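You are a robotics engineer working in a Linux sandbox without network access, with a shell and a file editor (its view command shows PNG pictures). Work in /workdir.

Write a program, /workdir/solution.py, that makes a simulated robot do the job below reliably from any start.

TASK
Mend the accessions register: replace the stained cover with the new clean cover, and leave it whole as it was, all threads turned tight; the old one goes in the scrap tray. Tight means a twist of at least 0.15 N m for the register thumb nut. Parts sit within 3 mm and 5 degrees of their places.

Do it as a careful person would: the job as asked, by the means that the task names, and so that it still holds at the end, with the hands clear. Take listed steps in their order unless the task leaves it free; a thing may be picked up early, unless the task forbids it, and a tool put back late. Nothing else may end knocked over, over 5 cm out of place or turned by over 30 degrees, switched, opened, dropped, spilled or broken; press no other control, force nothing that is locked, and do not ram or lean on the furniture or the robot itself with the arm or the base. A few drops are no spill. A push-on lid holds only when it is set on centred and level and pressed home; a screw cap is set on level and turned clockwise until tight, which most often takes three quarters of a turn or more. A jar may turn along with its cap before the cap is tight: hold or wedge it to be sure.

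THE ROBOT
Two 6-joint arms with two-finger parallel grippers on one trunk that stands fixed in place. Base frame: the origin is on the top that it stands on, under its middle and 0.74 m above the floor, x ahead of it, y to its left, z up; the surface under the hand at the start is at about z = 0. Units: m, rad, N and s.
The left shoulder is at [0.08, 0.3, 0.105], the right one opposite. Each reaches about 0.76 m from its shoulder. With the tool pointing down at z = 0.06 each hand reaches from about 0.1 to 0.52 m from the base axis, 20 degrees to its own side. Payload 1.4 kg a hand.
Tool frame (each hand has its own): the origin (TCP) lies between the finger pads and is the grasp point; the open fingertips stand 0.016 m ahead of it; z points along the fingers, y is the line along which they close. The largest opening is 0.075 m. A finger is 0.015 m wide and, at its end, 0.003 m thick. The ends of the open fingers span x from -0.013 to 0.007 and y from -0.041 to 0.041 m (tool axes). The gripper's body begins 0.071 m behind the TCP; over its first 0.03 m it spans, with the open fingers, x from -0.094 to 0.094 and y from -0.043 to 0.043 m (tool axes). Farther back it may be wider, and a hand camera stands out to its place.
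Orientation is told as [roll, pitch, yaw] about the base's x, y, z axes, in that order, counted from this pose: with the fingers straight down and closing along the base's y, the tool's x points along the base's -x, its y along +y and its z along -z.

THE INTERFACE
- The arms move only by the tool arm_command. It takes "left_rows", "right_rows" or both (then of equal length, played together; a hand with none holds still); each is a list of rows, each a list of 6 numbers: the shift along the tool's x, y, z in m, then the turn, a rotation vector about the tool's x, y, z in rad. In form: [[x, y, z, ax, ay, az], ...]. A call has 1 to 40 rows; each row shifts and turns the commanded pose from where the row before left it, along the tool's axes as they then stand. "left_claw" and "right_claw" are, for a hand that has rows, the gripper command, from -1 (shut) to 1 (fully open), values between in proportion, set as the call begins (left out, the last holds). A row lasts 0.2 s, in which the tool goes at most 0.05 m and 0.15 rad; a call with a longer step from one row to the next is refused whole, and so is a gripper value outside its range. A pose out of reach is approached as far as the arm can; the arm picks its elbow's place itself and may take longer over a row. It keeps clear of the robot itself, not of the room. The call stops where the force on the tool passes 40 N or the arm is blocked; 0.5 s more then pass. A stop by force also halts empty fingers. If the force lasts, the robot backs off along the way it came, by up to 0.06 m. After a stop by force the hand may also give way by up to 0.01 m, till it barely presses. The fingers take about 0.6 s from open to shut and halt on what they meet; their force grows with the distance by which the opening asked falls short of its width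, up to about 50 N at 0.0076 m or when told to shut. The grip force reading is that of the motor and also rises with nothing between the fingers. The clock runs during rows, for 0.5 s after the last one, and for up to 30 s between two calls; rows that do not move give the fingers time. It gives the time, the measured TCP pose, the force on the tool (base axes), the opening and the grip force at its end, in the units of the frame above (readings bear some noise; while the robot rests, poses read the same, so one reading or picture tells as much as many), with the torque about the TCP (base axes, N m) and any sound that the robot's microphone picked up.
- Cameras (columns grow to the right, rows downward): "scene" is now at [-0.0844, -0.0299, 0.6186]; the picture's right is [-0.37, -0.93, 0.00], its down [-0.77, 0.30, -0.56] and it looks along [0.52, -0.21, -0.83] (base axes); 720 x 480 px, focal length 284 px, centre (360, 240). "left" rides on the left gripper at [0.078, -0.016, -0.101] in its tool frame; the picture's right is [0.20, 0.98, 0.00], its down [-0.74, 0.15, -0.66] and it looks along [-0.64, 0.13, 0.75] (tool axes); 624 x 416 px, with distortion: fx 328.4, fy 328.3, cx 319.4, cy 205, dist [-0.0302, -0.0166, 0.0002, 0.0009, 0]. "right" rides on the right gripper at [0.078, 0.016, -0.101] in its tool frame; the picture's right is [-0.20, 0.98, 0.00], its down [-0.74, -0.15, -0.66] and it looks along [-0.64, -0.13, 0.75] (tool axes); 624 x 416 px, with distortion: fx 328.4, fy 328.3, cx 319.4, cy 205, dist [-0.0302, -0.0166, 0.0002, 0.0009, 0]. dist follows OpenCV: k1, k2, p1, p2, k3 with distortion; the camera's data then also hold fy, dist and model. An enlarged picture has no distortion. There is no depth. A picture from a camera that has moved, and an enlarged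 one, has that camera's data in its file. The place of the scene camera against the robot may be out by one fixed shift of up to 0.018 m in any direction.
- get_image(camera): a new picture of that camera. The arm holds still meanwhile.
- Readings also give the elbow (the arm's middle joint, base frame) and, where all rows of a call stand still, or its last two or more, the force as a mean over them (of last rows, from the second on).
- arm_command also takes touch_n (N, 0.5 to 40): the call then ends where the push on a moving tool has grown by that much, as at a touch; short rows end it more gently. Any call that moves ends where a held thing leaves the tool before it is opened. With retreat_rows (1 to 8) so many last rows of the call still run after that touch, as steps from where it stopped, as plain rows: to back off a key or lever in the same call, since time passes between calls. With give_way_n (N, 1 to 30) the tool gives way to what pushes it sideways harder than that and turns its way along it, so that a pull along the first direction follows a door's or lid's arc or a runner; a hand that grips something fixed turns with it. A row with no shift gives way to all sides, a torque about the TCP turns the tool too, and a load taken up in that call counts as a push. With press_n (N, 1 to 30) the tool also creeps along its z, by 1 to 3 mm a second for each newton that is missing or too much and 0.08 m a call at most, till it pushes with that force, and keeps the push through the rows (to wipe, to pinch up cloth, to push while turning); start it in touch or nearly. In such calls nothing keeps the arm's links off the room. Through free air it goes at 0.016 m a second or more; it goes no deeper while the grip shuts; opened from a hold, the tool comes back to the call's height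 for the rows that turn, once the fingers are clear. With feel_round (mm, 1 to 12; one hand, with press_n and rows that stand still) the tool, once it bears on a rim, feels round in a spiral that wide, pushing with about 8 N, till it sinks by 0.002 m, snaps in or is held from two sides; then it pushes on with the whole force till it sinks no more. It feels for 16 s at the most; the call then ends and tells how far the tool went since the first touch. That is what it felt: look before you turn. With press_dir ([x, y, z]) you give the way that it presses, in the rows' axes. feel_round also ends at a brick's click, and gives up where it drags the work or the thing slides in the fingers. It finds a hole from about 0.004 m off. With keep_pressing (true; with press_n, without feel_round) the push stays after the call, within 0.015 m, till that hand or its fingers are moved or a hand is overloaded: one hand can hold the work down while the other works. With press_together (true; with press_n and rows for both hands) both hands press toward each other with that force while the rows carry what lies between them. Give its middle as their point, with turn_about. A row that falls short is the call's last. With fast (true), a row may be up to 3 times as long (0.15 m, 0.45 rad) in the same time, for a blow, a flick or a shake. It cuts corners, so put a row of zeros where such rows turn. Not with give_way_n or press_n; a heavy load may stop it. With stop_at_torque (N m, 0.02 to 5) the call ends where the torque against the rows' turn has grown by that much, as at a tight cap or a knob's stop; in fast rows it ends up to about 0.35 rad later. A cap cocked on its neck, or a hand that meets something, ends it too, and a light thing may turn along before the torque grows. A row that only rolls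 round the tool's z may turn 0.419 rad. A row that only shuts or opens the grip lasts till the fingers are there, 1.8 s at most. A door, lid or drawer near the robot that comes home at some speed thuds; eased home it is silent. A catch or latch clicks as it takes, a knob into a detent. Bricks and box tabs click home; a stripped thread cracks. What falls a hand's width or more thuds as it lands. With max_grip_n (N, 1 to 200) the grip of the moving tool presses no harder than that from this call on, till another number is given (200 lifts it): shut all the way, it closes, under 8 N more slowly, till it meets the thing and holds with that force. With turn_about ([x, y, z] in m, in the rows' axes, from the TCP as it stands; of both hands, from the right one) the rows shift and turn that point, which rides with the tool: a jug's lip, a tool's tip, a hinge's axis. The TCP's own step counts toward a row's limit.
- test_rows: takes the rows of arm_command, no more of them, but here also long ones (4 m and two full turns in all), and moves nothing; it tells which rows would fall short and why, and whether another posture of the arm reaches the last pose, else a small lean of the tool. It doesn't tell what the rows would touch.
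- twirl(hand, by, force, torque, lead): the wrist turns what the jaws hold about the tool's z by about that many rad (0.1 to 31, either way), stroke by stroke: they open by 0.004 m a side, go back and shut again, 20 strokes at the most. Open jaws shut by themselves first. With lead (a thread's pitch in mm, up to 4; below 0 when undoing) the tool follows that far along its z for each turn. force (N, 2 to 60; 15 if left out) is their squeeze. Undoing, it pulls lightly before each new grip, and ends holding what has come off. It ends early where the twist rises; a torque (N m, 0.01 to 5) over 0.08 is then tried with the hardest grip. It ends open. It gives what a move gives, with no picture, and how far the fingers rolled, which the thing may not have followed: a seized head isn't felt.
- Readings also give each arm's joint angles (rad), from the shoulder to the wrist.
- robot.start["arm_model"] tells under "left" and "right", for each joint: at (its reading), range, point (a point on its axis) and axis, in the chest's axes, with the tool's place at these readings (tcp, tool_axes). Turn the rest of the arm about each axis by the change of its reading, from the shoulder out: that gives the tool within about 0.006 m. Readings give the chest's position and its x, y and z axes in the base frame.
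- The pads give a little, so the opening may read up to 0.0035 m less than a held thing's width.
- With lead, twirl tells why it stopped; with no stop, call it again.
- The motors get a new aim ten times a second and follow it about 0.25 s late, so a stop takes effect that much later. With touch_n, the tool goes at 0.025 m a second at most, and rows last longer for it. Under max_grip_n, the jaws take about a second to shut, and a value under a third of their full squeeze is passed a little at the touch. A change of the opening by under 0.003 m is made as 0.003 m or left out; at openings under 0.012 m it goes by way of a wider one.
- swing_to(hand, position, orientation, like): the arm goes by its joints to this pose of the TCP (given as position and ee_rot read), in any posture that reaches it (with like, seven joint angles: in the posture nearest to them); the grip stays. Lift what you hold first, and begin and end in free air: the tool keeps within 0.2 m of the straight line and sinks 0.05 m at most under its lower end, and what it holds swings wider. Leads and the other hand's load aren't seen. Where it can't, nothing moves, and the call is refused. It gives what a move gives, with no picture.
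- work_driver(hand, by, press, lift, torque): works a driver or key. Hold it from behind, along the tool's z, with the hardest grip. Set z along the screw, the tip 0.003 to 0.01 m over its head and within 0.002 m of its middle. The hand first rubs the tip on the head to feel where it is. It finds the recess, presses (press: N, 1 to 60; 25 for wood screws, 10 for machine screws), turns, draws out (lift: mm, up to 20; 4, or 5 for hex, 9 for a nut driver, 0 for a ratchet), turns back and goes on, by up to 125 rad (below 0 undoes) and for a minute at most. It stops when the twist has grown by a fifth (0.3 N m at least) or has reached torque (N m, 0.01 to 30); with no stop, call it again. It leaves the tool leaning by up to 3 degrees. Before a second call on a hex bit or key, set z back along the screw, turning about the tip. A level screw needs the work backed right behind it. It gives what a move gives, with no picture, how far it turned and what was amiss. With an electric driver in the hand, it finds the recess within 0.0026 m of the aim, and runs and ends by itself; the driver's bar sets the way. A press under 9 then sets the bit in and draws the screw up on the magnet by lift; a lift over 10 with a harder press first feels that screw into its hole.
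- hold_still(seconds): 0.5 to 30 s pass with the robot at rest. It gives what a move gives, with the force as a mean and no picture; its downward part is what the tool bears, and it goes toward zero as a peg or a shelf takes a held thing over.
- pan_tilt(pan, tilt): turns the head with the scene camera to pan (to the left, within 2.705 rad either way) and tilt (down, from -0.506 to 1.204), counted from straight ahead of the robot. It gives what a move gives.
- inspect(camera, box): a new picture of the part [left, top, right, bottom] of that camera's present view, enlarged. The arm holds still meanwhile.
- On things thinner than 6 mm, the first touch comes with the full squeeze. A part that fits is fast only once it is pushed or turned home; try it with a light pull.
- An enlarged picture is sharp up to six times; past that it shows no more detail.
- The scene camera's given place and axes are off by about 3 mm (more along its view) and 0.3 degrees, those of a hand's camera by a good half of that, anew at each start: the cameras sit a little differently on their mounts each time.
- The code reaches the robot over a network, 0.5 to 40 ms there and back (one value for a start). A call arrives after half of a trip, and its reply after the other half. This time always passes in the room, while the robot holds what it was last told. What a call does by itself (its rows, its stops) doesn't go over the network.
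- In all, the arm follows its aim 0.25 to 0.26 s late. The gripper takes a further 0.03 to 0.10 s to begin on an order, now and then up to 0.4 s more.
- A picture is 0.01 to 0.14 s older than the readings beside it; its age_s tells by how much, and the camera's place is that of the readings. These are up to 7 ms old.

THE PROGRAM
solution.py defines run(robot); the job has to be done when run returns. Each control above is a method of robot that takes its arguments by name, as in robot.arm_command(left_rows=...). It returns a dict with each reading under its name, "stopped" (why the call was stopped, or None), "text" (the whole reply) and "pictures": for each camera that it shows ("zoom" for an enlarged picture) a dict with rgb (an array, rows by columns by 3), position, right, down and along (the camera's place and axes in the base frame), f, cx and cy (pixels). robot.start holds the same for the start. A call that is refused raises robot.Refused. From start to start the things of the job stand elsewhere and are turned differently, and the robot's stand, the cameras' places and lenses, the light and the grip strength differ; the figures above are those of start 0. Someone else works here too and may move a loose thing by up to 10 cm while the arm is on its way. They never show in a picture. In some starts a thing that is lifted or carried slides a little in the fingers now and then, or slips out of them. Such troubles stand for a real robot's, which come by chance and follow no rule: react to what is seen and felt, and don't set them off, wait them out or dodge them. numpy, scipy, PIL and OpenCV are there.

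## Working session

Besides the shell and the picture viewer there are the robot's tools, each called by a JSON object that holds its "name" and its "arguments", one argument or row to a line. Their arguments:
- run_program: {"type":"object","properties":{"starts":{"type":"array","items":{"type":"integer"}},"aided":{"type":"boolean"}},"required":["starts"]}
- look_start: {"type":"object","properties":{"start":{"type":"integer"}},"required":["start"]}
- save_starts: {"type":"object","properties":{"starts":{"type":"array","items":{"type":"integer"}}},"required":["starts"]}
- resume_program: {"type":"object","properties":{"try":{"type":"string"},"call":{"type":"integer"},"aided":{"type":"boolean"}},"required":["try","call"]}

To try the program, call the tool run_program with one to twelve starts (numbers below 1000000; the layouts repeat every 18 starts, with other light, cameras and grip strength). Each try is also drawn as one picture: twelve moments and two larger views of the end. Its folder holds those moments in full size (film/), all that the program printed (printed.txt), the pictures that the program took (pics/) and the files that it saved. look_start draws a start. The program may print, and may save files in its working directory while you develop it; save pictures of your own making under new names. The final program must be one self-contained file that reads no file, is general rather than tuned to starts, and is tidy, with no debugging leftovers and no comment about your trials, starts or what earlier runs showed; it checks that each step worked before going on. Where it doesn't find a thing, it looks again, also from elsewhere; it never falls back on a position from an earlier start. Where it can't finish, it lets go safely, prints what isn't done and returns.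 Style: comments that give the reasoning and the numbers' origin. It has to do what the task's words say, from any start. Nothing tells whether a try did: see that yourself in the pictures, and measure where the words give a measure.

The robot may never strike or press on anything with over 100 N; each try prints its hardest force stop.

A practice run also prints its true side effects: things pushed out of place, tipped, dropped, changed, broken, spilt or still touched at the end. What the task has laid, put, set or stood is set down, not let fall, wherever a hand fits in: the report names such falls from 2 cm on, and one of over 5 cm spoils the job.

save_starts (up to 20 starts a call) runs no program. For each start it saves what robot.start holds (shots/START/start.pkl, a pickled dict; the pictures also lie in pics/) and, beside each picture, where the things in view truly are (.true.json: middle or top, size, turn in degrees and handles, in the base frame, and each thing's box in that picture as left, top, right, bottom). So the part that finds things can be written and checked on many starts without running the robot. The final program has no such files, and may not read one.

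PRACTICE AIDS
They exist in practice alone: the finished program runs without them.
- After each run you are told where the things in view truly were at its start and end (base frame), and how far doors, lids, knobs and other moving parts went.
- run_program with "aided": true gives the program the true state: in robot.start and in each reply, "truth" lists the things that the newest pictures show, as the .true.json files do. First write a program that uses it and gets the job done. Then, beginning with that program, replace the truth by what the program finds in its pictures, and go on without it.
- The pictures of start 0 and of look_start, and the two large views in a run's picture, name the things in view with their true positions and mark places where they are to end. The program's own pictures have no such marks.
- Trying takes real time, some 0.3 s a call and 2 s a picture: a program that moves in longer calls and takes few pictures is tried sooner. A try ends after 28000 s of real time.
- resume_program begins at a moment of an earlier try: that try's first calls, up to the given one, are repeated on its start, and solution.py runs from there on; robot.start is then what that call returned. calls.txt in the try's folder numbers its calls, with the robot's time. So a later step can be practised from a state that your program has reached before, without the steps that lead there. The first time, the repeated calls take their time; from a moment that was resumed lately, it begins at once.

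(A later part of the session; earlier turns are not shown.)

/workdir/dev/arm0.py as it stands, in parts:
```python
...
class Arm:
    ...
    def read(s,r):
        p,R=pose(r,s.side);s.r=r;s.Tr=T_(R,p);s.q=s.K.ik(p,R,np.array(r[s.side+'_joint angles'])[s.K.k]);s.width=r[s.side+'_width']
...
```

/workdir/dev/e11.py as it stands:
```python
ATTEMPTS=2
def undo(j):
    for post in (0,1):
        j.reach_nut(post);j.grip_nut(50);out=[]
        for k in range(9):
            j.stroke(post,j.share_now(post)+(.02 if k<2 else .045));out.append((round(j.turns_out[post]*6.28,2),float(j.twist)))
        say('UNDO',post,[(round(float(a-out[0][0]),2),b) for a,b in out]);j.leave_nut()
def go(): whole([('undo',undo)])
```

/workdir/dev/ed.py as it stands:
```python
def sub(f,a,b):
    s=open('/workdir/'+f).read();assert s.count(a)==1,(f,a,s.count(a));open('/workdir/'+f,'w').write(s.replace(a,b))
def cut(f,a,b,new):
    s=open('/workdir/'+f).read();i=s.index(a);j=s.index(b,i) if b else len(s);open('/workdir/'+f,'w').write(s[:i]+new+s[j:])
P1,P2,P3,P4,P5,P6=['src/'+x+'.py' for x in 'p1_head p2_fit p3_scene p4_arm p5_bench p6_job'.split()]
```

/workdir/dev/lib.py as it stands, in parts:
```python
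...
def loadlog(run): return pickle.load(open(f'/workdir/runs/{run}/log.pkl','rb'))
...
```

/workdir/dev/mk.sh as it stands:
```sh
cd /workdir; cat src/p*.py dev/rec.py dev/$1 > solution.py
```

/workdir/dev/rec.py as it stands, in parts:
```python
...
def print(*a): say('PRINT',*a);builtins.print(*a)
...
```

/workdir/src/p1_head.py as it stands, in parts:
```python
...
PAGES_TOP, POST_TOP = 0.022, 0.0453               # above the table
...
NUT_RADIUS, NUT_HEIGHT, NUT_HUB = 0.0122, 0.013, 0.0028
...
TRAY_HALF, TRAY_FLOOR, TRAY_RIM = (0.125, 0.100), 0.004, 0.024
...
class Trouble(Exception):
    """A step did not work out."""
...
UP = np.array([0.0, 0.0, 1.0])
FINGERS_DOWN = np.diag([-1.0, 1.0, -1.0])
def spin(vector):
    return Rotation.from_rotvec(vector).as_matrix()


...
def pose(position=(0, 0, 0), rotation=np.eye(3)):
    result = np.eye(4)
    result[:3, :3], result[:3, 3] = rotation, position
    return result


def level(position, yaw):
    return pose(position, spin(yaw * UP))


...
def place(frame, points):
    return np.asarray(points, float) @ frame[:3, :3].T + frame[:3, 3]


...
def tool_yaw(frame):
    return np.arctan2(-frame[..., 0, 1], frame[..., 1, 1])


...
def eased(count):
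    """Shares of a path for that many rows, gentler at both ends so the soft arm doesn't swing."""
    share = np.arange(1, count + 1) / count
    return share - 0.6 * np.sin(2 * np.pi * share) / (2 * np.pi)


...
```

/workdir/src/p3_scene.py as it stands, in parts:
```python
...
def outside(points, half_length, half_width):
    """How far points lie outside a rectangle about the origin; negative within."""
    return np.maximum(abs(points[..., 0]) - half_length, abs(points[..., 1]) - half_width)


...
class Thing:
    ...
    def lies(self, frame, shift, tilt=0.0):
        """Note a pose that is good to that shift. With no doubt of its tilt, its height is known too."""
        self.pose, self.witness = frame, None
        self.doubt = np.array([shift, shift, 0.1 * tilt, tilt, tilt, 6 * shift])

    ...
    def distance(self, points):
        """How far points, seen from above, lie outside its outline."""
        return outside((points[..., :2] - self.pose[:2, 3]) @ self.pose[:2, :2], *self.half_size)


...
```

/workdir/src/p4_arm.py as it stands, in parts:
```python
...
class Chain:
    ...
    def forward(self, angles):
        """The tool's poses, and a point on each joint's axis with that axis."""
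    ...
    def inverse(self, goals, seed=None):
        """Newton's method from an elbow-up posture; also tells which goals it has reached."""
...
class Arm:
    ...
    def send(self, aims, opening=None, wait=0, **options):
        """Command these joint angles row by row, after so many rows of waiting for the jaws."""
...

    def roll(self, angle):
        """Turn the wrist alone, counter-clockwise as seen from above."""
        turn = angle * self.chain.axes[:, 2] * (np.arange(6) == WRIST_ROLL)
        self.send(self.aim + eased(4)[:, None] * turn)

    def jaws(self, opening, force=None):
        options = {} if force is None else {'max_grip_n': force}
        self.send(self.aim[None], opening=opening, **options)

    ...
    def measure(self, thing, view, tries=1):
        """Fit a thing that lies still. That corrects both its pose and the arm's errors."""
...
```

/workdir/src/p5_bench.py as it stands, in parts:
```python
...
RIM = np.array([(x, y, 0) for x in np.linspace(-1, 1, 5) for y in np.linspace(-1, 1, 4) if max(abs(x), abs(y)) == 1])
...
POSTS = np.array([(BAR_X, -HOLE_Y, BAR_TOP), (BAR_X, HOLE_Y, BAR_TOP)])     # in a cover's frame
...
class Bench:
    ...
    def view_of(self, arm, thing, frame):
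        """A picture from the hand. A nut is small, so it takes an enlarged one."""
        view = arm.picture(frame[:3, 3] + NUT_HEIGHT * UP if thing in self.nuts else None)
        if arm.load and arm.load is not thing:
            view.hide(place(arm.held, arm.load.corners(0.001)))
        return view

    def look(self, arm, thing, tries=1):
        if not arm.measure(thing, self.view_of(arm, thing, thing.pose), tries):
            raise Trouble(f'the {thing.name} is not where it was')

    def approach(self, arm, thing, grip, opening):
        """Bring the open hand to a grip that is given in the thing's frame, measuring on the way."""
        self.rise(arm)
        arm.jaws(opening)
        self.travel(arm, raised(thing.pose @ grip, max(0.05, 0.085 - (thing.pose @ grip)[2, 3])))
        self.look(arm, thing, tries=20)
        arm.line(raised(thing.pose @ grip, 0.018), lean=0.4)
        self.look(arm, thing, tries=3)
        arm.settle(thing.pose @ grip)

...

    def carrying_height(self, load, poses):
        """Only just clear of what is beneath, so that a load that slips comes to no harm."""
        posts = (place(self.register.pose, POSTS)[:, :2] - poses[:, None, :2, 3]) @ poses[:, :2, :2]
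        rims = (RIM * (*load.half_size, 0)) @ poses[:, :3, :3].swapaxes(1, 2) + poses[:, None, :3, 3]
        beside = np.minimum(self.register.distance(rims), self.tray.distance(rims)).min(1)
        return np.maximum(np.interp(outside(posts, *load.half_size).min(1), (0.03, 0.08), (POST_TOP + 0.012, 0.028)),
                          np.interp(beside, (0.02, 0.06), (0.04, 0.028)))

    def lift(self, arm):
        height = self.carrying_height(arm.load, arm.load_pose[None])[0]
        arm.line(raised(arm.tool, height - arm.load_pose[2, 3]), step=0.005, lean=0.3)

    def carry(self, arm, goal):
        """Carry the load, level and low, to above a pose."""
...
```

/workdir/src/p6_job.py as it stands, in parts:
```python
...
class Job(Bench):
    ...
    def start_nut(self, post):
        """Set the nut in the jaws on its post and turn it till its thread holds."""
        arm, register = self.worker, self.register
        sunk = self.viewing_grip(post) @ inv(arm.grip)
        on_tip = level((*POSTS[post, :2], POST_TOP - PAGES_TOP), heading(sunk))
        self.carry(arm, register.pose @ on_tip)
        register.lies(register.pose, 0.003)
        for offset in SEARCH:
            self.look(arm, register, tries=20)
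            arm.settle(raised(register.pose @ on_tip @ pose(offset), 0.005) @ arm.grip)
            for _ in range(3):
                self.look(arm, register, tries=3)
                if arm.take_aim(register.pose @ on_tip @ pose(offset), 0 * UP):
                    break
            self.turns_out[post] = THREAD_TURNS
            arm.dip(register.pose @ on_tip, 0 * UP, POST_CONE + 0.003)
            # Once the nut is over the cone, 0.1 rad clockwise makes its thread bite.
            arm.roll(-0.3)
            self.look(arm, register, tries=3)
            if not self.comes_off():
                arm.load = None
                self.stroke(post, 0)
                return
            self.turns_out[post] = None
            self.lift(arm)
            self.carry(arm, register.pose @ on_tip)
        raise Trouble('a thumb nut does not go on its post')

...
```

View /workdir/tmp/m.png

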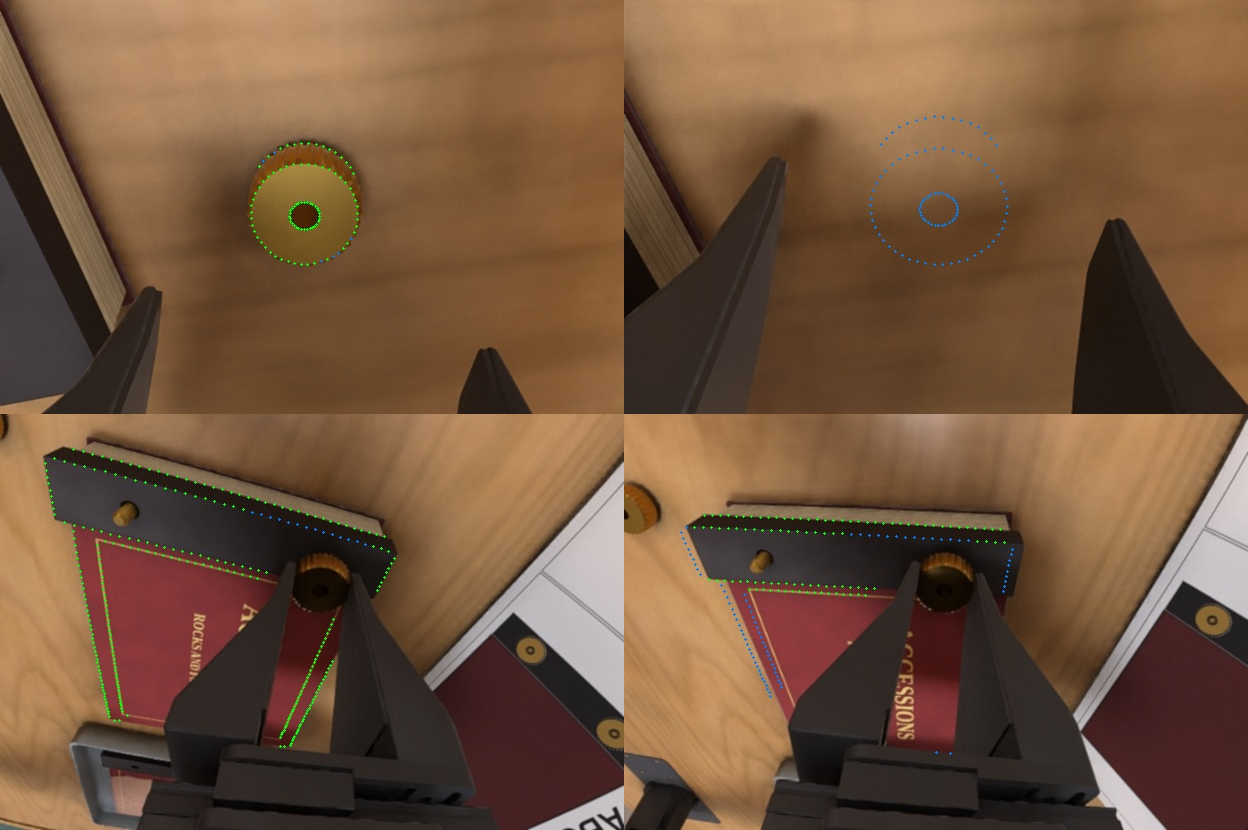

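```bash
cd /workdir; python - <<'E'
import pickle,numpy as np
np.set_printoptions(precision=4,suppress=True,linewidth=200)
L=pickle.load(open('runs/026_start20/log.pkl','rb'))['log']
for e in L:
    if 272<=e['n']<=280 and 'time' in e['r']:
        r=e['r'];print(e['n'],e['name'],r['time'],r['left_position'],r['left_ee_rot'],r['left_joint angles'],r['left_wrist_force'],r['left_moment'],r['left_width'],r['right_wrist_force'],r['right_position'])
        if e['n']==276: print(np.array(e['kw']['left_rows']));print(r['text'][:600])
E
```

```text
272 arm_command 578.5 [0.379, 0.101, 0.07] [0.009, -0.052, -1.359] [0.623, 0.499, 0.0, 1.41, 1.189, 1.543, -0.735] [3.9, -1.2, -1.4] [0.0, 0.0, -0.04] 0.0236 [0.3, 0.2, 13.6] [0.3533, -0.0777, 0.0399]
274 arm_command 580.9 [0.3785, 0.1015, 0.0653] [0.002, -0.042, -1.36] [0.623, 0.51, 0.0, 1.414, 1.187, 1.543, -0.735] [-0.8, 1.3, -0.6] [0.02, 0.03, 0.01] 0.0236 [-0.6, 0.0, 15.3] [0.3533, -0.0777, 0.0399]
275 arm_command 586.9 [0.379, 0.1013, 0.0642] [-0.009, -0.032, -1.363] [0.623, 0.525, 0.0, 1.396, 1.203, 1.543, -0.74] [-1.1, 0.2, 1.1] [-0.01, 0.0, -0.08] 0.0234 [-0.7, 0.2, 13.8] [0.3533, -0.0777, 0.0398]
276 arm_command 588.6 [0.3828, 0.1039, 0.0641] [-0.026, -0.017, -1.62] [0.63, 0.527, 0.0, 1.396, 1.23, 1.541, -0.99] [-5.5, 1.0, -0.4] [0.05, -0.39, 0.04] 0.0234 [-0.7, 0.6, 14.0] [0.3536, -0.0774, 0.0398]
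[[-0.      0.002  -0.     -0.      0.      0.0463]
 [-0.0002  0.0046 -0.     -0.      0.      0.1036]
 [-0.0002  0.0046 -0.     -0.      0.      0.1036]
 [-0.      0.002  -0.     -0.      0.      0.0463]
 [ 0.      0.      0.      0.      0.      0.    ]
 [ 0.      0.      0.      0.      0.      0.    ]]
time: 588.6
left_position: [0.3828, 0.1039, 0.0641]
left_ee_rot: [-0.026, -0.017, -1.62]
left_wrist_force: [-5.5, 1.0, -0.4]
left_mean force: [-6.12, 1.19, -0.97]
left_moment: [0.05, -0.39, 0.04]
left_width: 0.0234
left_gripper_force: 49.6
left_joint angles: [0.63, 0.527, 0.0, 1.396, 1.23, 1.541, -0.99]
left_elbow: [0.1829, 0.2101, 0.333]
right_position: [0.3536, -0.0774, 0.0398]
right_ee_rot: [0.206, 0.039, -0.005]
right_wrist_force: [-0.7, 0.6, 14.0]
right_mean force: [-0.23, 0.67, 14.32]
right_moment: [-0.02, -0.01, -0.04]
right_width: 0.0
right_gripper_force: 9.8
right_joint angles: [0.501
278 arm_command 590.0 [0.3848, 0.1034, 0.0641] [-0.021, -0.019, -1.646] [0.63, 0.527, 0.0, 1.396, 1.225, 1.545, -1.016] [-3.6, 2.0, -0.9] [-0.01, 0.08, 0.03] 0.0524 [0.1, 0.3, 14.7] [0.3536, -0.0774, 0.0398]
279 arm_command 591.5 [0.3858, 0.1036, 0.086] [-0.021, -0.018, -1.648] [0.63, 0.524, 0.0, 1.316, 1.312, 1.545, -1.018] [-0.1, -0.4, -1.9] [-0.06, -0.01, 0.06] 0.0524 [-0.2, 0.7, 14.7] [0.3536, -0.0774, 0.0398]
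280 arm_command 593.2 [0.3857, 0.1037, 0.086] [-0.021, -0.018, -1.648] [0.63, 0.524, 0.0, 1.316, 1.312, 1.545, -1.018] [-0.5, -0.3, -1.5] [-0.09, -0.01, 0.04] 0.0524 [-0.1, -0.8, 4.1] [0.3529, -0.0758, 0.0419]
```

```bash
cd /workdir; cat src/p3_scene.py
```

```text
# ------------------------------------------------------------------ finding things from above

CELL = 0.004
GRID = np.dstack(np.meshgrid(np.arange(-0.24, 0.84, CELL), np.arange(-0.76, 0.76, CELL), indexing='ij'))


def cells(points):
    """The grid's row and column under each point."""
    index = np.rint((points[..., :2] - GRID[0, 0]) / CELL).astype(int)
    return tuple(np.moveaxis(np.clip(index, 0, np.array(GRID.shape[:2]) - 1), -1, 0))


def outside(points, half_length, half_width):
    """How far points lie outside a rectangle about the origin; negative within."""
    return np.maximum(abs(points[..., 0]) - half_length, abs(points[..., 1]) - half_width)


class Overhead:
    """A picture redrawn as seen from straight above, true for things at one height.

    Its cells are sorted by their colour relative to the table's wood, which cancels the light
    and the camera's tint. The limits lie between the log ratios measured on the parts.
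    """

    def __init__(self, view, height):
        points = place(inv(view.pose), np.dstack([GRID, np.full(GRID.shape[:2], height)]))
        pixels = view.pixels(points)
        self.seen = view.shows(pixels) & (points[..., 2] > 0.05)
        colour = np.log(view.colours(pixels) + 4)
        # Most of what is orange in front of the robot is the table.
        orange = (np.diff(colour) < -0.15).all(-1) & (outside(GRID - (0.25, 0), 0.25, 0.5) < 0)
        wood = np.median(colour[self.seen & orange], axis=0)
        red, green, blue = np.moveaxis(colour - wood, -1, 0)
        redness, yellowness = red - green, green - blue
        grey = (redness < -0.19) & (yellowness < -0.2)
        self.wood = (abs(redness) < 0.12) & (abs(yellowness) < 0.16) & (green > -1.1)
        self.red = (redness > 0.2) & (yellowness < -0.15)
        self.stain = (abs(redness - 0.02) < 0.18) & (yellowness < -0.18) & (green > -0.5)
        self.black = (redness < -0.1) & (yellowness < -0.2) & (green < -0.4)
        self.grey = grey & (green > -0.6) & (green < 0.3)
        self.white = grey & (green >= 0.3)
        self.brass = (yellowness > 0.22) & (redness < 0.3)

    def match(self, pattern, turn):
        """The pose at which a pattern agrees best with the colours, and how well (1 is perfect).

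        A pattern is a list of a region, the cells that speak for it, and those against it.
        Hidden cells count for nothing. The yaws are searched coarsely, then finely.
        """
        reach = np.arange(-46, 47) * CELL
        local = np.dstack(np.meshgrid(reach, reach, indexing='ij'))
        votes = [(self.seen * (1.0 * pro - contra)).astype(np.float32) for _, pro, contra in pattern]

        def best_at(yaw):
            points = local @ spin(yaw * UP)[:2, :2]
            weights = [region(points).astype(np.float32) for region, _, _ in pattern]
            score = sum(cv2.filter2D(vote, -1, weight / weight.sum(), borderType=cv2.BORDER_CONSTANT)
                        for vote, weight in zip(votes, weights)) / len(pattern)
            cell = np.unravel_index(score.argmax(), score.shape)
            return score[cell], yaw, *GRID[cell]

        coarse = max(best_at(yaw) for yaw in np.arange(0, turn, np.radians(10)))
        score, yaw, x, y = max(best_at(coarse[1] + step) for step in np.radians(np.arange(-6, 6.1, 1.5)))
        return level((x, y, 0), yaw), score

    def find_cover(self, stained):
        def bar(points):
            return outside(points - (BAR_X, 0), BAR_HALF, HALF_WIDTH) < 0

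        def red_part(points):
            return outside(points - (-0.066, 0), 0.009, HALF_WIDTH) < 0

        def telling_part(points):          # where the old cover has its stain
            return outside(points - (0.04, -0.015), 0.055, 0.05) < 0

        def board(points):
            return outside(points - (BAR_HALF, 0), HALF_LENGTH - BAR_HALF, HALF_WIDTH) < 0

        def surround(points):
            return abs(outside(points, HALF_LENGTH, HALF_WIDTH) - 0.015) < 0.008

        telling, cloth = self.stain if stained else self.red, self.red | self.stain
        # The leaflet shows covers too, but on white paper.
        return self.match([(bar, self.black, ~self.black & ~self.brass),
                           (red_part, self.red, ~self.red), (telling_part, telling, ~telling),
                           (board, cloth, ~cloth),
                           (surround, self.wood | self.grey, 3 * self.white + self.red)], 2 * np.pi)

    def find_pages(self):
        def page(points):
            return outside(points, HALF_LENGTH, PAGE_Y) < 0

        def surround(points):
            return abs(outside(points, HALF_LENGTH, PAGE_Y) - 0.015) < 0.012

        return self.match([(page, self.white, ~self.white), (surround, ~self.white, 3 * self.white)], np.pi)

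    def find_nuts(self, least):
        """The middles of patches with that share of brass. A nut has 0.5 to 0.9; print and posts are thinner."""
        share = cv2.GaussianBlur((self.seen & self.brass).astype(np.float32), (0, 0), 0.5 * NUT_RADIUS / CELL)
        centres = cv2.connectedComponentsWithStats((share > least).astype(np.uint8))[3][1:]
        return GRID[0, 0] + CELL * centres[:, ::-1]

    def find_tray(self):
        def rim(points):
            return abs(outside(points, *TRAY_HALF) + 0.012) < 0.012

        def surround(points):
            return abs(outside(points, *TRAY_HALF) - 0.012) < 0.012

        metal = self.grey | self.black | self.white
        return self.match([(rim, metal, self.wood), (surround, self.wood, metal)], np.pi)


class Thing:
    """A part of the job: where it is believed to be, and how surely."""

    def __init__(self, name, edges, half_size):
        self.name, self.edges, self.half_size = name, edges, half_size
        self.pose = self.doubt = self.witness = None

    def lies(self, frame, shift, tilt=0.0):
        """Note a pose that is good to that shift. With no doubt of its tilt, its height is known too."""
        self.pose, self.witness = frame, None
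        self.doubt = np.array([shift, shift, 0.1 * tilt, tilt, tilt, 6 * shift])

    def corners(self, margin):
        """Points whose hull holds a cover or a nut, in its own frame."""
        length, width = np.add(self.half_size, margin)
        if length == width:
            return np.vstack([ring(z * UP, width) for z in (0, NUT_HEIGHT)])
        return np.vstack([box_corners((-length, length), (-width, width), (0, BOARD)),
                          box_corners((-length, BAR_X + BAR_HALF), (-width, width), (BAR_TOP,))])

    def distance(self, points):
        """How far points, seen from above, lie outside its outline."""
        return outside((points[..., :2] - self.pose[:2, 3]) @ self.pose[:2, :2], *self.half_size)


class Room:
    """Where the table is, and where something tall stands on it: the leaflet, by its white paper."""

    LEAN = 0.35          # the leaflet leans back by 0.5 m per m; only part of that is counted on

    def __init__(self):
        self.table = np.zeros(GRID.shape[:2], bool)
        self.tall = np.zeros(GRID.shape[:2], np.uint8)
        self.distance = np.ones(GRID.shape[:2])

    def add(self, overhead, low_things):
        low = np.any([thing.distance(GRID) < 0.01 for thing in low_things], axis=0)
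        self.table |= binary_fill_holes(binary_closing(overhead.seen & overhead.wood | low, iterations=3))
        paper = binary_closing(overhead.seen & overhead.white & ~low, iterations=2)
        for outline in cv2.findContours(paper.astype(np.uint8), cv2.RETR_EXTERNAL, cv2.CHAIN_APPROX_SIMPLE)[0]:
            if cv2.contourArea(outline) * CELL ** 2 > 0.01:
                cv2.fillConvexPoly(self.tall, cv2.convexHull(outline), 1)
        if self.tall.any():
            self.distance = CELL * (distance_transform_edt(1 - self.tall) - distance_transform_edt(self.tall))

    def clearance(self, points):
        return self.distance[cells(points)] + self.LEAN * points[..., 2]
```

```bash
cd /workdir; python - <<'E'
exec(open('/workdir/dev/ed.py').read())
cut(P4,"    def roll(self, angle):","    def jaws(self",'''    def turn_load(self, angle):
        """Turn the command about the load's own axis, so that whatever push there is stays as it is."""
        load = self.chain.forward(self.aim)[0][0] @ inv(self.grip)
        poses = np.array([load @ level(0 * UP, share * angle) @ self.grip for share in eased(4)])
        self.send(self.chain.inverse(poses, self.aim)[0])

''')
sub(P6,"            arm.roll(-0.3)\n            self.look(arm, register, tries=3)\n","            arm.turn_load(-0.3)\n            self.look(arm, register, tries=3)\n")
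cut(P5,"    def look(self, arm, thing, tries=1):","    def approach(",'''    def look(self, arm, thing, tries=1):
        """Measure a thing; if it isn't just where it was, seek it 0.01 m or so round about."""
        view = self.view_of(arm, thing, thing.pose)
        if not arm.measure(thing, view, tries):
            thing.lies(thing.pose, 0.007, tilt=thing.doubt[3])
            if not arm.measure(thing, view, 30):
                raise Trouble(f'the {thing.name} is not where it was')

''')
E
bash dev/mk.sh e11.py
```

```text
(no output)
```

{"name": "resume_program", "arguments": {
  "try": "026_start20",
  "call": 222
}}

```text
start 20: the program ran to its end; ended at 604 s after 62 calls; force stops 0; side effects: none; picture: runs/027_start20/film.png
truly, at the start (base frame, m): accessions register middle [0.347, 0.01, 0.023], turned -85.0 degrees; clean cover middle [0.299, 0.289, 0.007], turned 69.0 degrees; register thumb nut middle [0.297, 0.097, 0.042], turned -85.0 degrees; register thumb nut middle [0.38, 0.105, 0.042], turned -85.0 degrees; stained cover middle [0.347, 0.01, 0.029], turned -85.0 degrees; scrap tray top [0.34, -0.28, 0.004], turned -90.0 degrees; scrap tray middle [0.34, -0.28, 0.012], turned -90.0 degrees; register leaflet middle [0.604, 0.128, 0.133], turned -91.0 degrees
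truly, at the end (base frame, m): accessions register middle [0.265, -0.063, 0.023], turned -71.0 degrees; clean cover middle [0.357, 0.012, 0.023], turned -84.0 degrees; register thumb nut middle [0.215, 0.104, 0.007], turned 23.0 degrees; register thumb nut middle [0.376, 0.167, 0.007], turned 43.0 degrees; stained cover middle [0.335, -0.311, 0.011], turned -83.0 degrees; scrap tray top [0.334, -0.3, 0.004], turned -84.0 degrees; register leaflet middle [0.604, 0.128, 0.133], turned -91.0 degrees; scrap tray middle [0.334, -0.3, 0.012], turned -84.0 degrees
Trouble: the thumb nut is not where it was
Trouble: the register is not where it was
ecent call last):
  File "solution.py", line 1905, in run
    try: go()
    def go(): whole([('undo',undo)])
  File "solution.py", line 1927, in whole
    return stages([step(n) for n in 'find_things draw_near_new_cover take_nuts_off scrap_old_cover fit_new_cover put_nuts_on tighten_in_turn check_all
  File "solution.py", line 1900, in stages
  File "solution.py", line 1925, in f
    if not j.attempt(getattr(j,name)): j.free_hands();raise Exception('gave up '+name)
Exception: gave up put_nuts_on
```

```bash
cd /workdir; cut -c1-150 runs/027_start20/trace.txt | head -90
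```

```text
[222 475] ===== put_nuts_on
[222 475] > hold
[222 475] > release
[223 480]   mv l 21   tcp [231.8 312.2 325.4] miss [-0.7  3.3  2.8] [-45  -9  -2  -7 -32 -22] w 52.000 F [ 0.3 -2.  -2.7] Mz 0.020
[225 488]   mv r 26   tcp [348.7 -40.9 114.6] miss [ 0.6 -0.7  2.6] [ -6   3 -15  12  -9  -4] w 75.000 F [-4.5 -4.1 -3.1] Mz 0.080
[226 488] fit register_edges OK 120 0.440 [ 0.7 -5.9 -1. ] [ 0.6  0.4 -0.7]
[228 496]   mv r 11   tcp [346.6 -69.7  74. ] miss [ 0.8 -0.3 -5.5] [ -3  10   9 -13  -3  -3] w 0.000 F [4.2 3.  0.9] Mz 0.020
[229 498]   mv r 2   tcp [345.5 -68.7  51.2] miss [-0.9  0.4 -1.5] [  1  -4  12 -11  -2   0] w 0.000 F [ 0.4 -0.1  2.2] Mz 0.040
[230 500]   mv r 5  T tcp [347.5 -68.7  41.1] miss [1.1 0.4 5.5] [ -1  -3 -18  19   0   3] w 0.000 F [2.  0.5 5.6] Mz 0.060
[231 502] > pick_nut thumb nut
[231 502] > approach left thumb nut  0.052
[233 509]   mv l 23   tcp [388.4 175.1  83.5] miss [ 0.6 -2.1 -1.5] [  1   6  -2  -4 -10  -3] w 52.000 F [-5.3  2.6 -1.5] Mz -0.040
[234 509] fit nut_edges OK 91 0.900 [-2.5  0.3  1.8] [ 0.1 -0.   0. ]
[235 511]   mv l 3   tcp [388.4 173.6  35.1] miss [-0.4 -1.5 -1.4] [ 3  6 -2  1 -3  4] w 52.000 F [ 0.6 -0.5  1.3] Mz -0.020
[236 511] fit nut_edges FAIL 0 0.000 [0. 0. 0.] [0. 0. 0.]
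[236 511] fit nut_edges FAIL 0 0.000 [0. 0. 0.] [0. 0. 0.]
[236 511] PRINT Trouble: the thumb nut is not where it was
[236 511] > start_afresh
[237 513]   mv l 5   tcp [387.2 174.   85.2] miss [-1.2  0.5 -1. ] [0 2 2 3 0 0] w 52.000 F [ 0.2  0.2 -2.4] Mz -0.050
[237 513] > release
[239 517]   mv r 4   tcp [349.1 -67.8  85.8] miss [-0.2  0.1 -0.5] [ 0  7 -8  8 -1  0] w 0.000 F [-0.4  1.1 -2.8] Mz -0.010
[239 517] > survey 
[240 522]   mv l 23   tcp [229.6 310.8 322.1] miss [-2.3  1.7 -0.7] [-32 -11   8  -1 -27 -20] w 52.000 F [ 1.2 -1.8  2.9] Mz -0.020
[241 528]   mv r 22   tcp [ 229.8 -296.1  330.9] miss [-2.4 -1.5 -2.3] [-27 -12  15  -2 -22  -7] w 0.000 F [0.2 2.1 0.9] Mz 0.000
[244 529] fit register_edges FAIL 175 0.380 [-1.3 17.9  1.2] [-0.   1.1  1.5]
[245 534]   mv l 13   tcp [198.7 404.  322.8] miss [0.2 1.6 0. ] [-21   4  -2  -2 -17 -15] w 52.000 F [ 1.2 -1.7 -2.8] Mz -0.010
[246 538]   mv r 14   tcp [ 202.2 -193.2  333. ] miss [-0.2 -0.5 -0.1] [-8  1 -2  3 -7  0] w 0.000 F [ 0.7 -2.4 -3.7] Mz 0.050
[249 539] fit register_edges OK 177 0.470 [-5.2 17.1  0.4] [-0.1  2.2  3.6]
[250 539] fit cover_edges OK 346 0.780 [-3.8 -1.2 -0.4] [-0.2  0.3 -0.1]
[250 539] > hold
[250 539] > release
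[251 546]   mv l 14   tcp [227.8 312.4 322.9] miss [-4.1  3.3  0.1] [-31 -10   0   9 -11   1] w 52.000 F [0.1 1.5 0.6] Mz 0.010
[253 554]   mv r 26   tcp [349.8 -40.9 114.8] miss [-0.4 -0.3  2.8] [  0   2 -14  14   0   0] w 75.000 F [-4.2 -5.3 -1.4] Mz 0.010
[254 554] fit register_edges OK 126 0.470 [ 2.2 -3.3  0.6] [ 0.5 -0.4  0.4]
[256 562]   mv r 11   tcp [351.8 -67.3  77.6] miss [ 3.2  0.3 -2.1] [-3 10 -7 -6  1 -5] w 0.000 F [4.3 3.3 1.2] Mz 0.040
[257 564]   mv r 3   tcp [349.1 -65.1  53.5] miss [0.1 2.4 0.8] [ 4 -3  1 -7 -1  4] w 0.000 F [-0.1 -0.8  0.8] Mz 0.050
[258 566]   mv r 5  T tcp [348.9 -67.9  41.8] miss [-0.2 -0.5  6.1] [ -4  -5 -16  24  -6   1] w 0.000 F [1.1 0.2 6. ] Mz -0.050
[259 568] > pick_nut thumb nut
[259 568] > approach left thumb nut  0.052
[261 574]   mv l 18   tcp [323.8 199.9  85.9] miss [-0.7 -1.9  0.9] [ 2 -1 -2  2 -9 -4] w 52.000 F [0.8 0.7 2.5] Mz -0.040
[262 574] fit nut_edges OK 83 0.800 [-1.8  1.2  1.6] [ 0. -0.  0.]
[263 576]   mv l 3   tcp [325.6 199.5  37.3] miss [-0.4 -0.4  0.7] [ 3 -5  3 -2  2 -4] w 52.000 F [-0.1  1.6  2.1] Mz -0.050
[264 576] fit nut_edges OK 91 0.930 [ 0.6 -0.2  0.7] [0.1 0.  0. ]
[265 577]   mv l 2   tcp [325.3 200.1  17.7] miss [-1.1 -0.1 -0.9] [2 3 1 2 1 2] w 52.000 F [1.2 0.4 1.9] Mz -0.020
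[265 577] > take left thumb nut 0.024 50
[267 579] fit nut_edges OK 65 0.610 [ 0.5 -0.1  0.2] [0. 0. 0.]
[268 582]   mv l 10   tcp [327.1 199.5  53.5] miss [ 1.7 -0.4 -2. ] [-1  9 -3 -5  0  0] w 23.600 F [ 0.1  0.  -3.5] Mz -0.010
[268 582] > start_nut 1
[268 582] > carry left 
[269 585]   mv l 12   tcp [375.  116.5  75.4] miss [-0.2 -1.4  0.5] [ 5  4 -8  5  3  4] w 23.600 F [-4.7  4.3 -1.9] Mz 0.020
[270 585] fit nut_edges OK 50 0.500 [ 0.   0.1 -0.1] [ 0. -0. -0.]
[271 585] fit register_edges FAIL 111 0.150 [4.2 0.1 3.3] [ 0.3 -0.4  0.3]
[271 585]   load in register [-89.8  42.1  35.7] tilt 0.200
[271 585] fit register_edges FAIL 128 0.160 [4.3 1.7 4.5] [ 0.4 -0.8  0.7]
[271 585]   load in register [-89.8  42.1  35.7] tilt 0.200
[271 585] PRINT Trouble: the register is not where it was
[271 585] > set_down left
[272 585] fit nut_edges OK 52 0.500 [ 0.  -0.   0.1] [ 0. -0. -0.]
[273 588]   mv l 1   tcp [375.6 116.3  74.7] miss [ 0.6 -0.2 -0.4] [-1  2 -1 -1 -1 -3] w 23.600 F [-1.9  2.4  0.4] Mz 0.050
[273 588] > park_nut
[274 588] > carry left 
[275 592]   mv l 12   tcp [368.6 171.   66.4] miss [-0.3 -5.1 -1.3] [11  7 -5 -3 -7 -1] w 23.600 F [ 5.2 -2.7  0.2] Mz -0.030
[276 592] fit nut_edges OK 62 0.610 [ 0.  -0.1  0.2] [0. 0. 0.]
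[276 592] > put_down left  0.052
[277 594]   mv l 6  T tcp [369.6 175.1  22.7] miss [ 0.7 -1.   0.8] [ 2 -2 -2 -1  0 -2] w 23.600 F [ 0.  -1.   1.8] Mz 0.000
[278 596]   mv l 3  T tcp [369.3 175.6  17.3] miss [ 0.4 -0.5  2.3] [ 3 -5 -3  4  5  1] w 23.600 F [ 0.5 -0.6  2.1] Mz -0.030
[279 596] fit nut_edges OK 64 0.580 [0. 0. 0.] [0. 0. 0.]
[281 600]   mv l 6   tcp [370.4 175.9  87.3] miss [4.6 9.  1. ] [-14   1  -6   3  33  -2] w 51.600 F [-0.1 -0.7 -2.3] Mz -0.010
[282 600] fit nut_edges OK 94 0.940 [ 1.2  0.2 -0.2] [-0.1  0.  -0. ]
[282 600] > release
[284 604]   mv r 4   tcp [350.  -66.5  85.3] miss [ 0.4  0.2 -1. ] [  1  11 -11   9   1   0] w 0.000 F [ 0.8 -0.5 -1.8] Mz 0.000
[284 604] Traceback (most recent call last):
  File "solution.py", line 1905, in run
    try: go()
    def go(): whole([('undo',undo)])
  File "solution.py", line 1927, in whole
    return stages([step(n) for n in 'find_things draw_near_new_cover take_nuts_off scrap_old_cover fit_new_cover put_nuts_on tighten_in_turn check_all
  File "solution.py", line 1900, in stages
  File "solution.py", line 1925, in f
    if not j.attempt(getattr(j,name)): j.free_hands();raise Exception('gave up '+name)
Exception: gave up put_nuts_on
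[284 604] PRINT ecent call last):
  File "solution.py", line 1905, in run
    try: go()
    def go(): whole([('undo',undo)])
  File "solution.py", line 1927, in whole
    return stages([step(n) for n in 'find_things draw_near_new_cover take_nuts_off scrap_old_cover fit_new_cover put_nuts_on tighten_in_turn check_all
  File "solution.py", line 1900, in stages
  File "solution.py", line 1925, in f
    if not j.attempt(getattr(j,name)): j.free_hands();raise Exception('gave up '+name)
```

View /workdir/runs/027_start20/film.png

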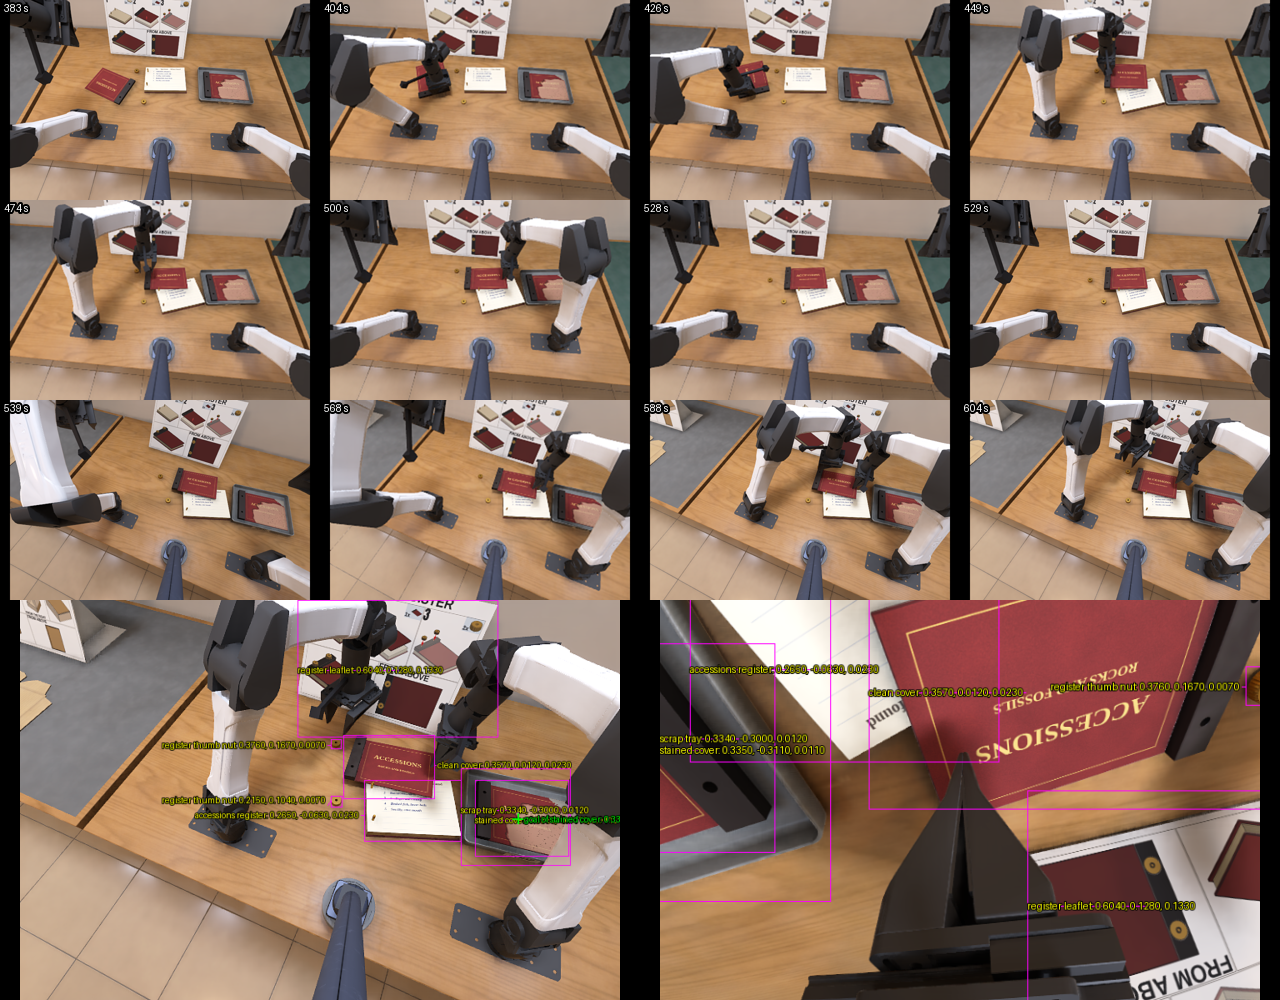

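```bash
cd /workdir; ls runs/027_start20 runs/027_start20/film | head -40 | tr '\n' ' '; sed -n 200,210p runs/027_start20/calls.txt | cut -c1-200; sed -n 200,210p runs/026_start20/calls.txt | cut -c1-200; cat dev/lib.py | head -40
```

```text
runs/027_start20: calls.txt f226.jpg f234.jpg f236.jpg f244.jpg f249.jpg f250.jpg f254.jpg f262.jpg f264.jpg f267.jpg f270.jpg f271.jpg f272.jpg f276.jpg f279.jpg f282.jpg film film.png log.pkl pics printed.txt solution.py trace.txt  runs/027_start20/film: 00_383s.png 01_404s.png 02_426s.png 03_449s.png 04_474s.png 05_500s.png 06_528s.png 07_529s.png 08_539s.png 09_568s.png 10_588s.png 11_604s.png 200 426.4 s arm_command
201 426.4 s get_image
202 429.3 s arm_command
203 429.3 s get_image
204 435.7 s arm_command
205 435.7 s get_image
206 435.9 s get_image
207 438.3 s arm_command
208 439.7 s arm_command
209 440.8 s arm_command
210 443.1 s arm_command
200 426.4 s arm_command
201 426.4 s get_image
202 429.3 s arm_command
203 429.3 s get_image
204 435.7 s arm_command
205 435.7 s get_image
206 435.9 s get_image
207 438.3 s arm_command
208 439.7 s arm_command
209 440.8 s arm_command
210 443.1 s arm_command
import glob,pickle,time,json,os,sys
exec(''.join(open(f).read() for f in sorted(glob.glob('/workdir/src/p*.py'))))
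np.set_printoptions(precision=3,suppress=True,linewidth=200)
def loadlog(run): return pickle.load(open(f'/workdir/runs/{run}/log.pkl','rb'))
def shot(s): return pickle.load(open(f'/workdir/shots/{s}/start.pkl','rb'))
def shot_truth(s): return json.load(open(glob.glob(f'/workdir/shots/{s}/pics/*scene*.true.json')[0]))['things']
def tpose(things,name): return [level([*t['centre'][:2],t['foot_top_z'][0]],np.radians(t['yaw'])) for t in things if t['name']==name and 'centre' in t]
def montage(ims,cols,name,rgb=True):
    h=max(i.shape[0] for i in ims);w=max(i.shape[1] for i in ims);W=np.zeros((h*((len(ims)+cols-1)//cols),w*cols,3),'u1')
    for k,i in enumerate(ims):
        if i.ndim==2: i=np.dstack([i]*3)
        W[k//cols*h:k//cols*h+i.shape[0],k%cols*w:k%cols*w+i.shape[1]]=np.clip(i,0,255)
    cv2.imwrite(name,W[...,::-1] if rgb else W)
def draw(view,frame,model,name=None):
    im=view.image.astype('u1');E=model(inv(frame)[:3,3]);found,across,seen,sharp=find_edges(view,frame,E,3);u=view.pixels(place(frame,E[:,:3]))
    good=sharp&(abs(((u-found)*across).sum(1))<1.5)
    for p,s,g in zip(u,seen,good):
        if s: cv2.circle(im,(int(round(p[0])),int(round(p[1]))),1,(0,255,0) if g else (0,128,255),-1)
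    if name: cv2.imwrite(name,im[...,::-1])
    return im
class R: pass
```

```bash
cd /workdir; cat > dev/t1.py <<'E'
exec(open('/workdir/dev/lib.py').read())
L={e['n']:e for e in loadlog('026_start20')['log']}
def rp(r): return pose(r['left_position'],Rotation.from_euler('xyz',r['left_ee_rot']).as_matrix()@FINGERS_DOWN)
for n in (184,186,202,204,207): r=L[n]['r'];print(n,r['left_position'],r['left_ee_rot'],r['left_joint angles'],r['left_wrist_force'],r['left_moment'])
T=rp(L[202]['r']);T0=T.copy()
for row in L[204]['kw']['left_rows']:
    T=T@pose(row[:3],spin(row[3:]));print((T[:3,3]*1e3).round(0),np.degrees(tool_yaw(T)).round(0),np.degrees(np.arccos((T@inv(T0))[2,2])).round(1))
print(L[204]['r']['text'][-300:])
E
python dev/t1.py; python - <<'E'
import cv2,numpy as np
ims=[cv2.imread(f'/workdir/runs/026_start20/f{n}.jpg') for n in (203,206)]+[cv2.resize(cv2.imread(f'/workdir/runs/{r}_start20/film/03_449s.png') if r=='027' else cv2.imread('/workdir/runs/026_start20/f212.jpg'),(624,416)) for r in ('026','027')]
cv2.imwrite('/workdir/tmp/m.png',np.vstack([np.hstack(ims[:2]),np.hstack(ims[2:])]))
E
```

```text
184 [0.2609, 0.201, 0.0528] [-0.037, -0.023, -0.321] [0.414, 0.003, 0.0, 2.11, 1.004, 1.536, 0.093] [-0.5, 1.2, -3.3] [-0.08, 0.0, -0.02]
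186 [0.2506, 0.2552, 0.0492] [-0.019, -0.057, -1.122] [0.344, -0.161, 0.0, 2.269, 1.005, 1.517, -0.778] [2.1, -1.4, -0.5] [0.0, 0.0, 0.04]
202 [0.256, 0.2564, 0.0511] [-0.002, 0.047, 2.017] [-0.016, -0.358, 0.0, 2.423, 1.056, 1.529, 2.002] [0.1, 1.1, -4.0] [0.03, 0.0, -0.03]
204 [0.3479, 0.0624, 0.076] [-0.042, 0.0, 0.146] [0.597, 0.497, 0.0, 1.398, 1.218, 1.541, 0.744] [-4.3, 3.6, -1.6] [0.01, 0.0, 0.06]
207 [0.34, 0.0977, 0.075] [-0.042, 0.0, 0.133] [0.531, 0.398, 0.0, 1.546, 1.173, 1.538, 0.663] [4.4, -2.4, 0.3] [0.13, 0.03, 0.03]
[259. 254.  45.] 115.0 1.1
[261. 251.  46.] 111.0 0.8
[263. 247.  46.] 107.0 0.8
[265. 243.  47.] 103.0 0.7
[262. 238.  51.] 97.0 1.3
[266. 232.  62.] 90.0 1.0
[271. 225.  73.] 83.0 0.7
[277. 221.  73.] 78.0 0.4
[283. 216.  72.] 74.0 1.3
[287. 212.  72.] 70.0 1.4
[290. 207.  71.] 65.0 1.6
[294. 201.  71.] 61.0 1.7
[298. 196.  70.] 56.0 1.9
[302. 189.  69.] 52.0 2.0
[306. 183.  69.] 47.0 2.1
[308. 172.  68.] 39.0 0.7
[316. 157.  68.] 32.0 0.9
[322. 142.  67.] 26.0 1.1
[328. 127.  66.] 21.0 1.2
[333. 112.  66.] 17.0 1.3
[336.  99.  65.] 14.0 1.4
[338.  88.  65.] 11.0 1.5
[339.  79.  64.] 10.0 1.5
[340.  71.  64.] 9.0 1.5
[341.  65.  64.] 8.0 1.5
[341.  59.  64.] 7.0 1.5
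[341.  59.  64.] 7.0 1.5
[341.  59.  64.] 7.0 1.5
int angles: [-0.049, -0.567, 0.0, 1.456, 1.445, 1.534, -0.017]
right_elbow: [-0.062, -0.2939, 0.3279]
left joints allow a turn about the tool's z of: [2.967, -1.222]
chest position: [0.0002, 0.0001, 0.105]
chest axes: [[1.0, 0.0, 0.0], [0.0, 1.0, 0.0], [0.0, 0.0, 1.0]]
head pan, tilt: [0.094, 1.087]
```

View /workdir/tmp/m.png

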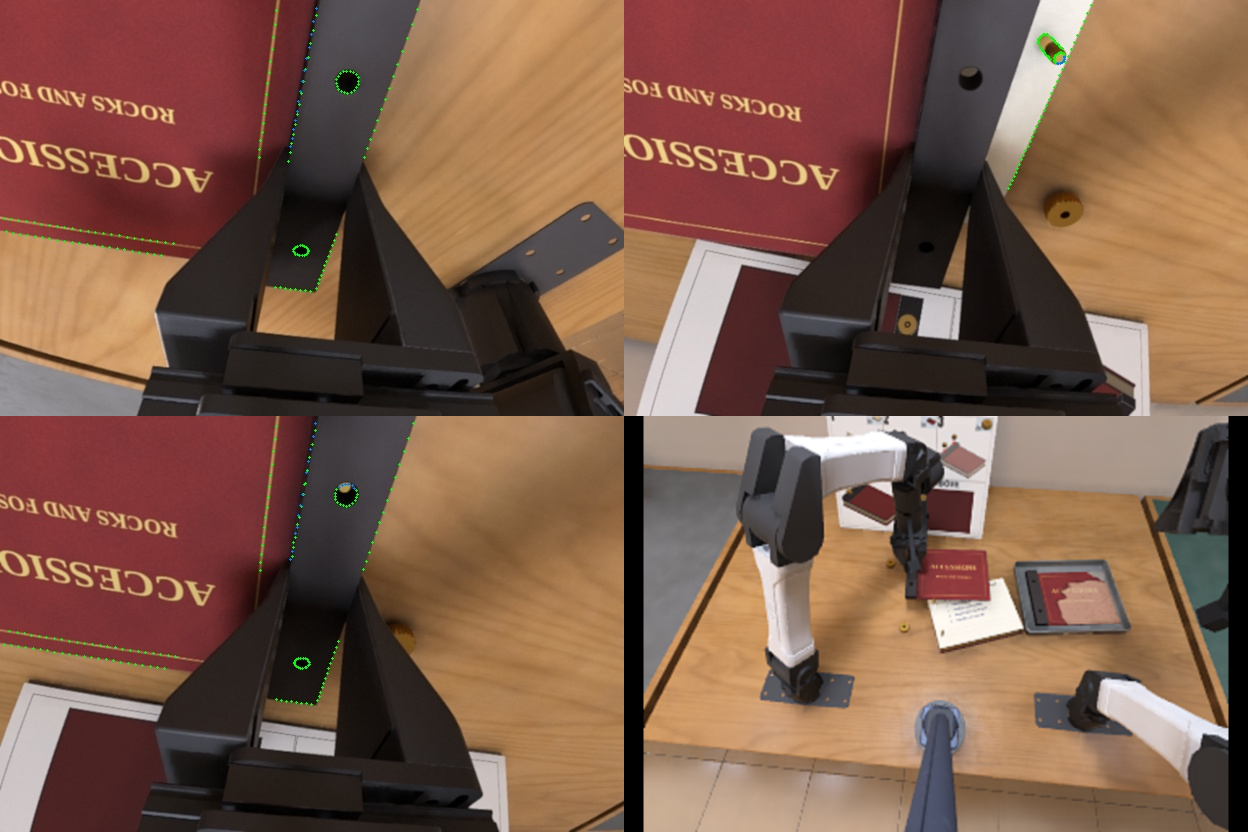

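```bash
cd /workdir; python - <<'E'
exec(open('/workdir/dev/ed.py').read())
cut(P5,"    def carrying_height(self, load, poses):","    def lift(self, arm):",'''    def carrying_height(self, load, poses):
        """Only just clear of what is beneath, so that a load that slips comes to no harm.

        The arm sways by 5 mm, and a cover's free end by twice as much.
        """
        posts = (place(self.register.pose, POSTS)[:, :2] - poses[:, None, :2, 3]) @ poses[:, :2, :2]
        rims = (RIM * (*load.half_size, 0)) @ poses[:, :3, :3].swapaxes(1, 2) + poses[:, None, :3, 3]
        beside = np.minimum(self.register.distance(rims), self.tray.distance(rims)).min(1)
        beneath = np.maximum(np.interp(outside(posts, *load.half_size).min(1), (0.035, 0.09), (POST_TOP, NUT_HEIGHT)),
                             np.interp(beside, (0.02, 0.06), (TRAY_RIM, NUT_HEIGHT)))
        return beneath + (0.014 if load in self.nuts else 0.023)

''')
E
bash dev/mk.sh e11.py
```

```text
(no output)
```

{"name": "resume_program", "arguments": {
  "try": "015_start31",
  "call": 234
}}

```text
start 31: the program ran to its end; ended at 1153 s after 334 calls; force stops 0; side effects: register cover is still touched; register nut1 is still touched; picture: runs/028_start31/film.png
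truly, at the start (base frame, m): accessions register middle [0.374, 0.127, 0.023], turned -144.0 degrees; clean cover middle [0.52, 0.396, 0.007], turned -168.0 degrees; register thumb nut middle [0.423, 0.215, 0.042], turned -144.0 degrees; register thumb nut middle [0.472, 0.147, 0.042], turned -144.0 degrees; stained cover middle [0.374, 0.127, 0.029], turned -144.0 degrees; scrap tray top [0.184, -0.085, 0.004], turned -135.0 degrees; scrap tray middle [0.184, -0.085, 0.012], turned -135.0 degrees; register leaflet middle [0.632, -0.024, 0.133], turned -135.0 degrees
truly, at the end (base frame, m): accessions register middle [0.377, 0.126, 0.023], turned -145.0 degrees; clean cover middle [0.376, 0.127, 0.029], turned -145.0 degrees; register thumb nut middle [0.427, 0.213, 0.042], turned 178.0 degrees; register thumb nut middle [0.475, 0.144, 0.042], turned 140.0 degrees; stained cover middle [0.179, -0.092, 0.011], turned -135.0 degrees; scrap tray top [0.184, -0.085, 0.004], turned -135.0 degrees; scrap tray middle [0.184, -0.085, 0.012], turned -135.0 degrees; register leaflet middle [0.632, -0.024, 0.133], turned -135.0 degrees
st, share, lambda steps: 0, touching=True, fast=fast)
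  File "solution.py", line 1376, in swing_round
    if self.worker.follow(self.arc(post, start + steps * (share - start), lift(steps)), **options):
  File "solution.py", line 1883, in _follow2
    r=_follow(s,path,touching,**o);d=gap(s.tool_at(path[-1])[0],s.tool)
  File "solution.py", line 720, in follow
    friction, lead, aims = self.friction(path[-1]), self.aim - self.angles, []
IndexError: index -1 is out of bounds for axis 0 with size 0
```

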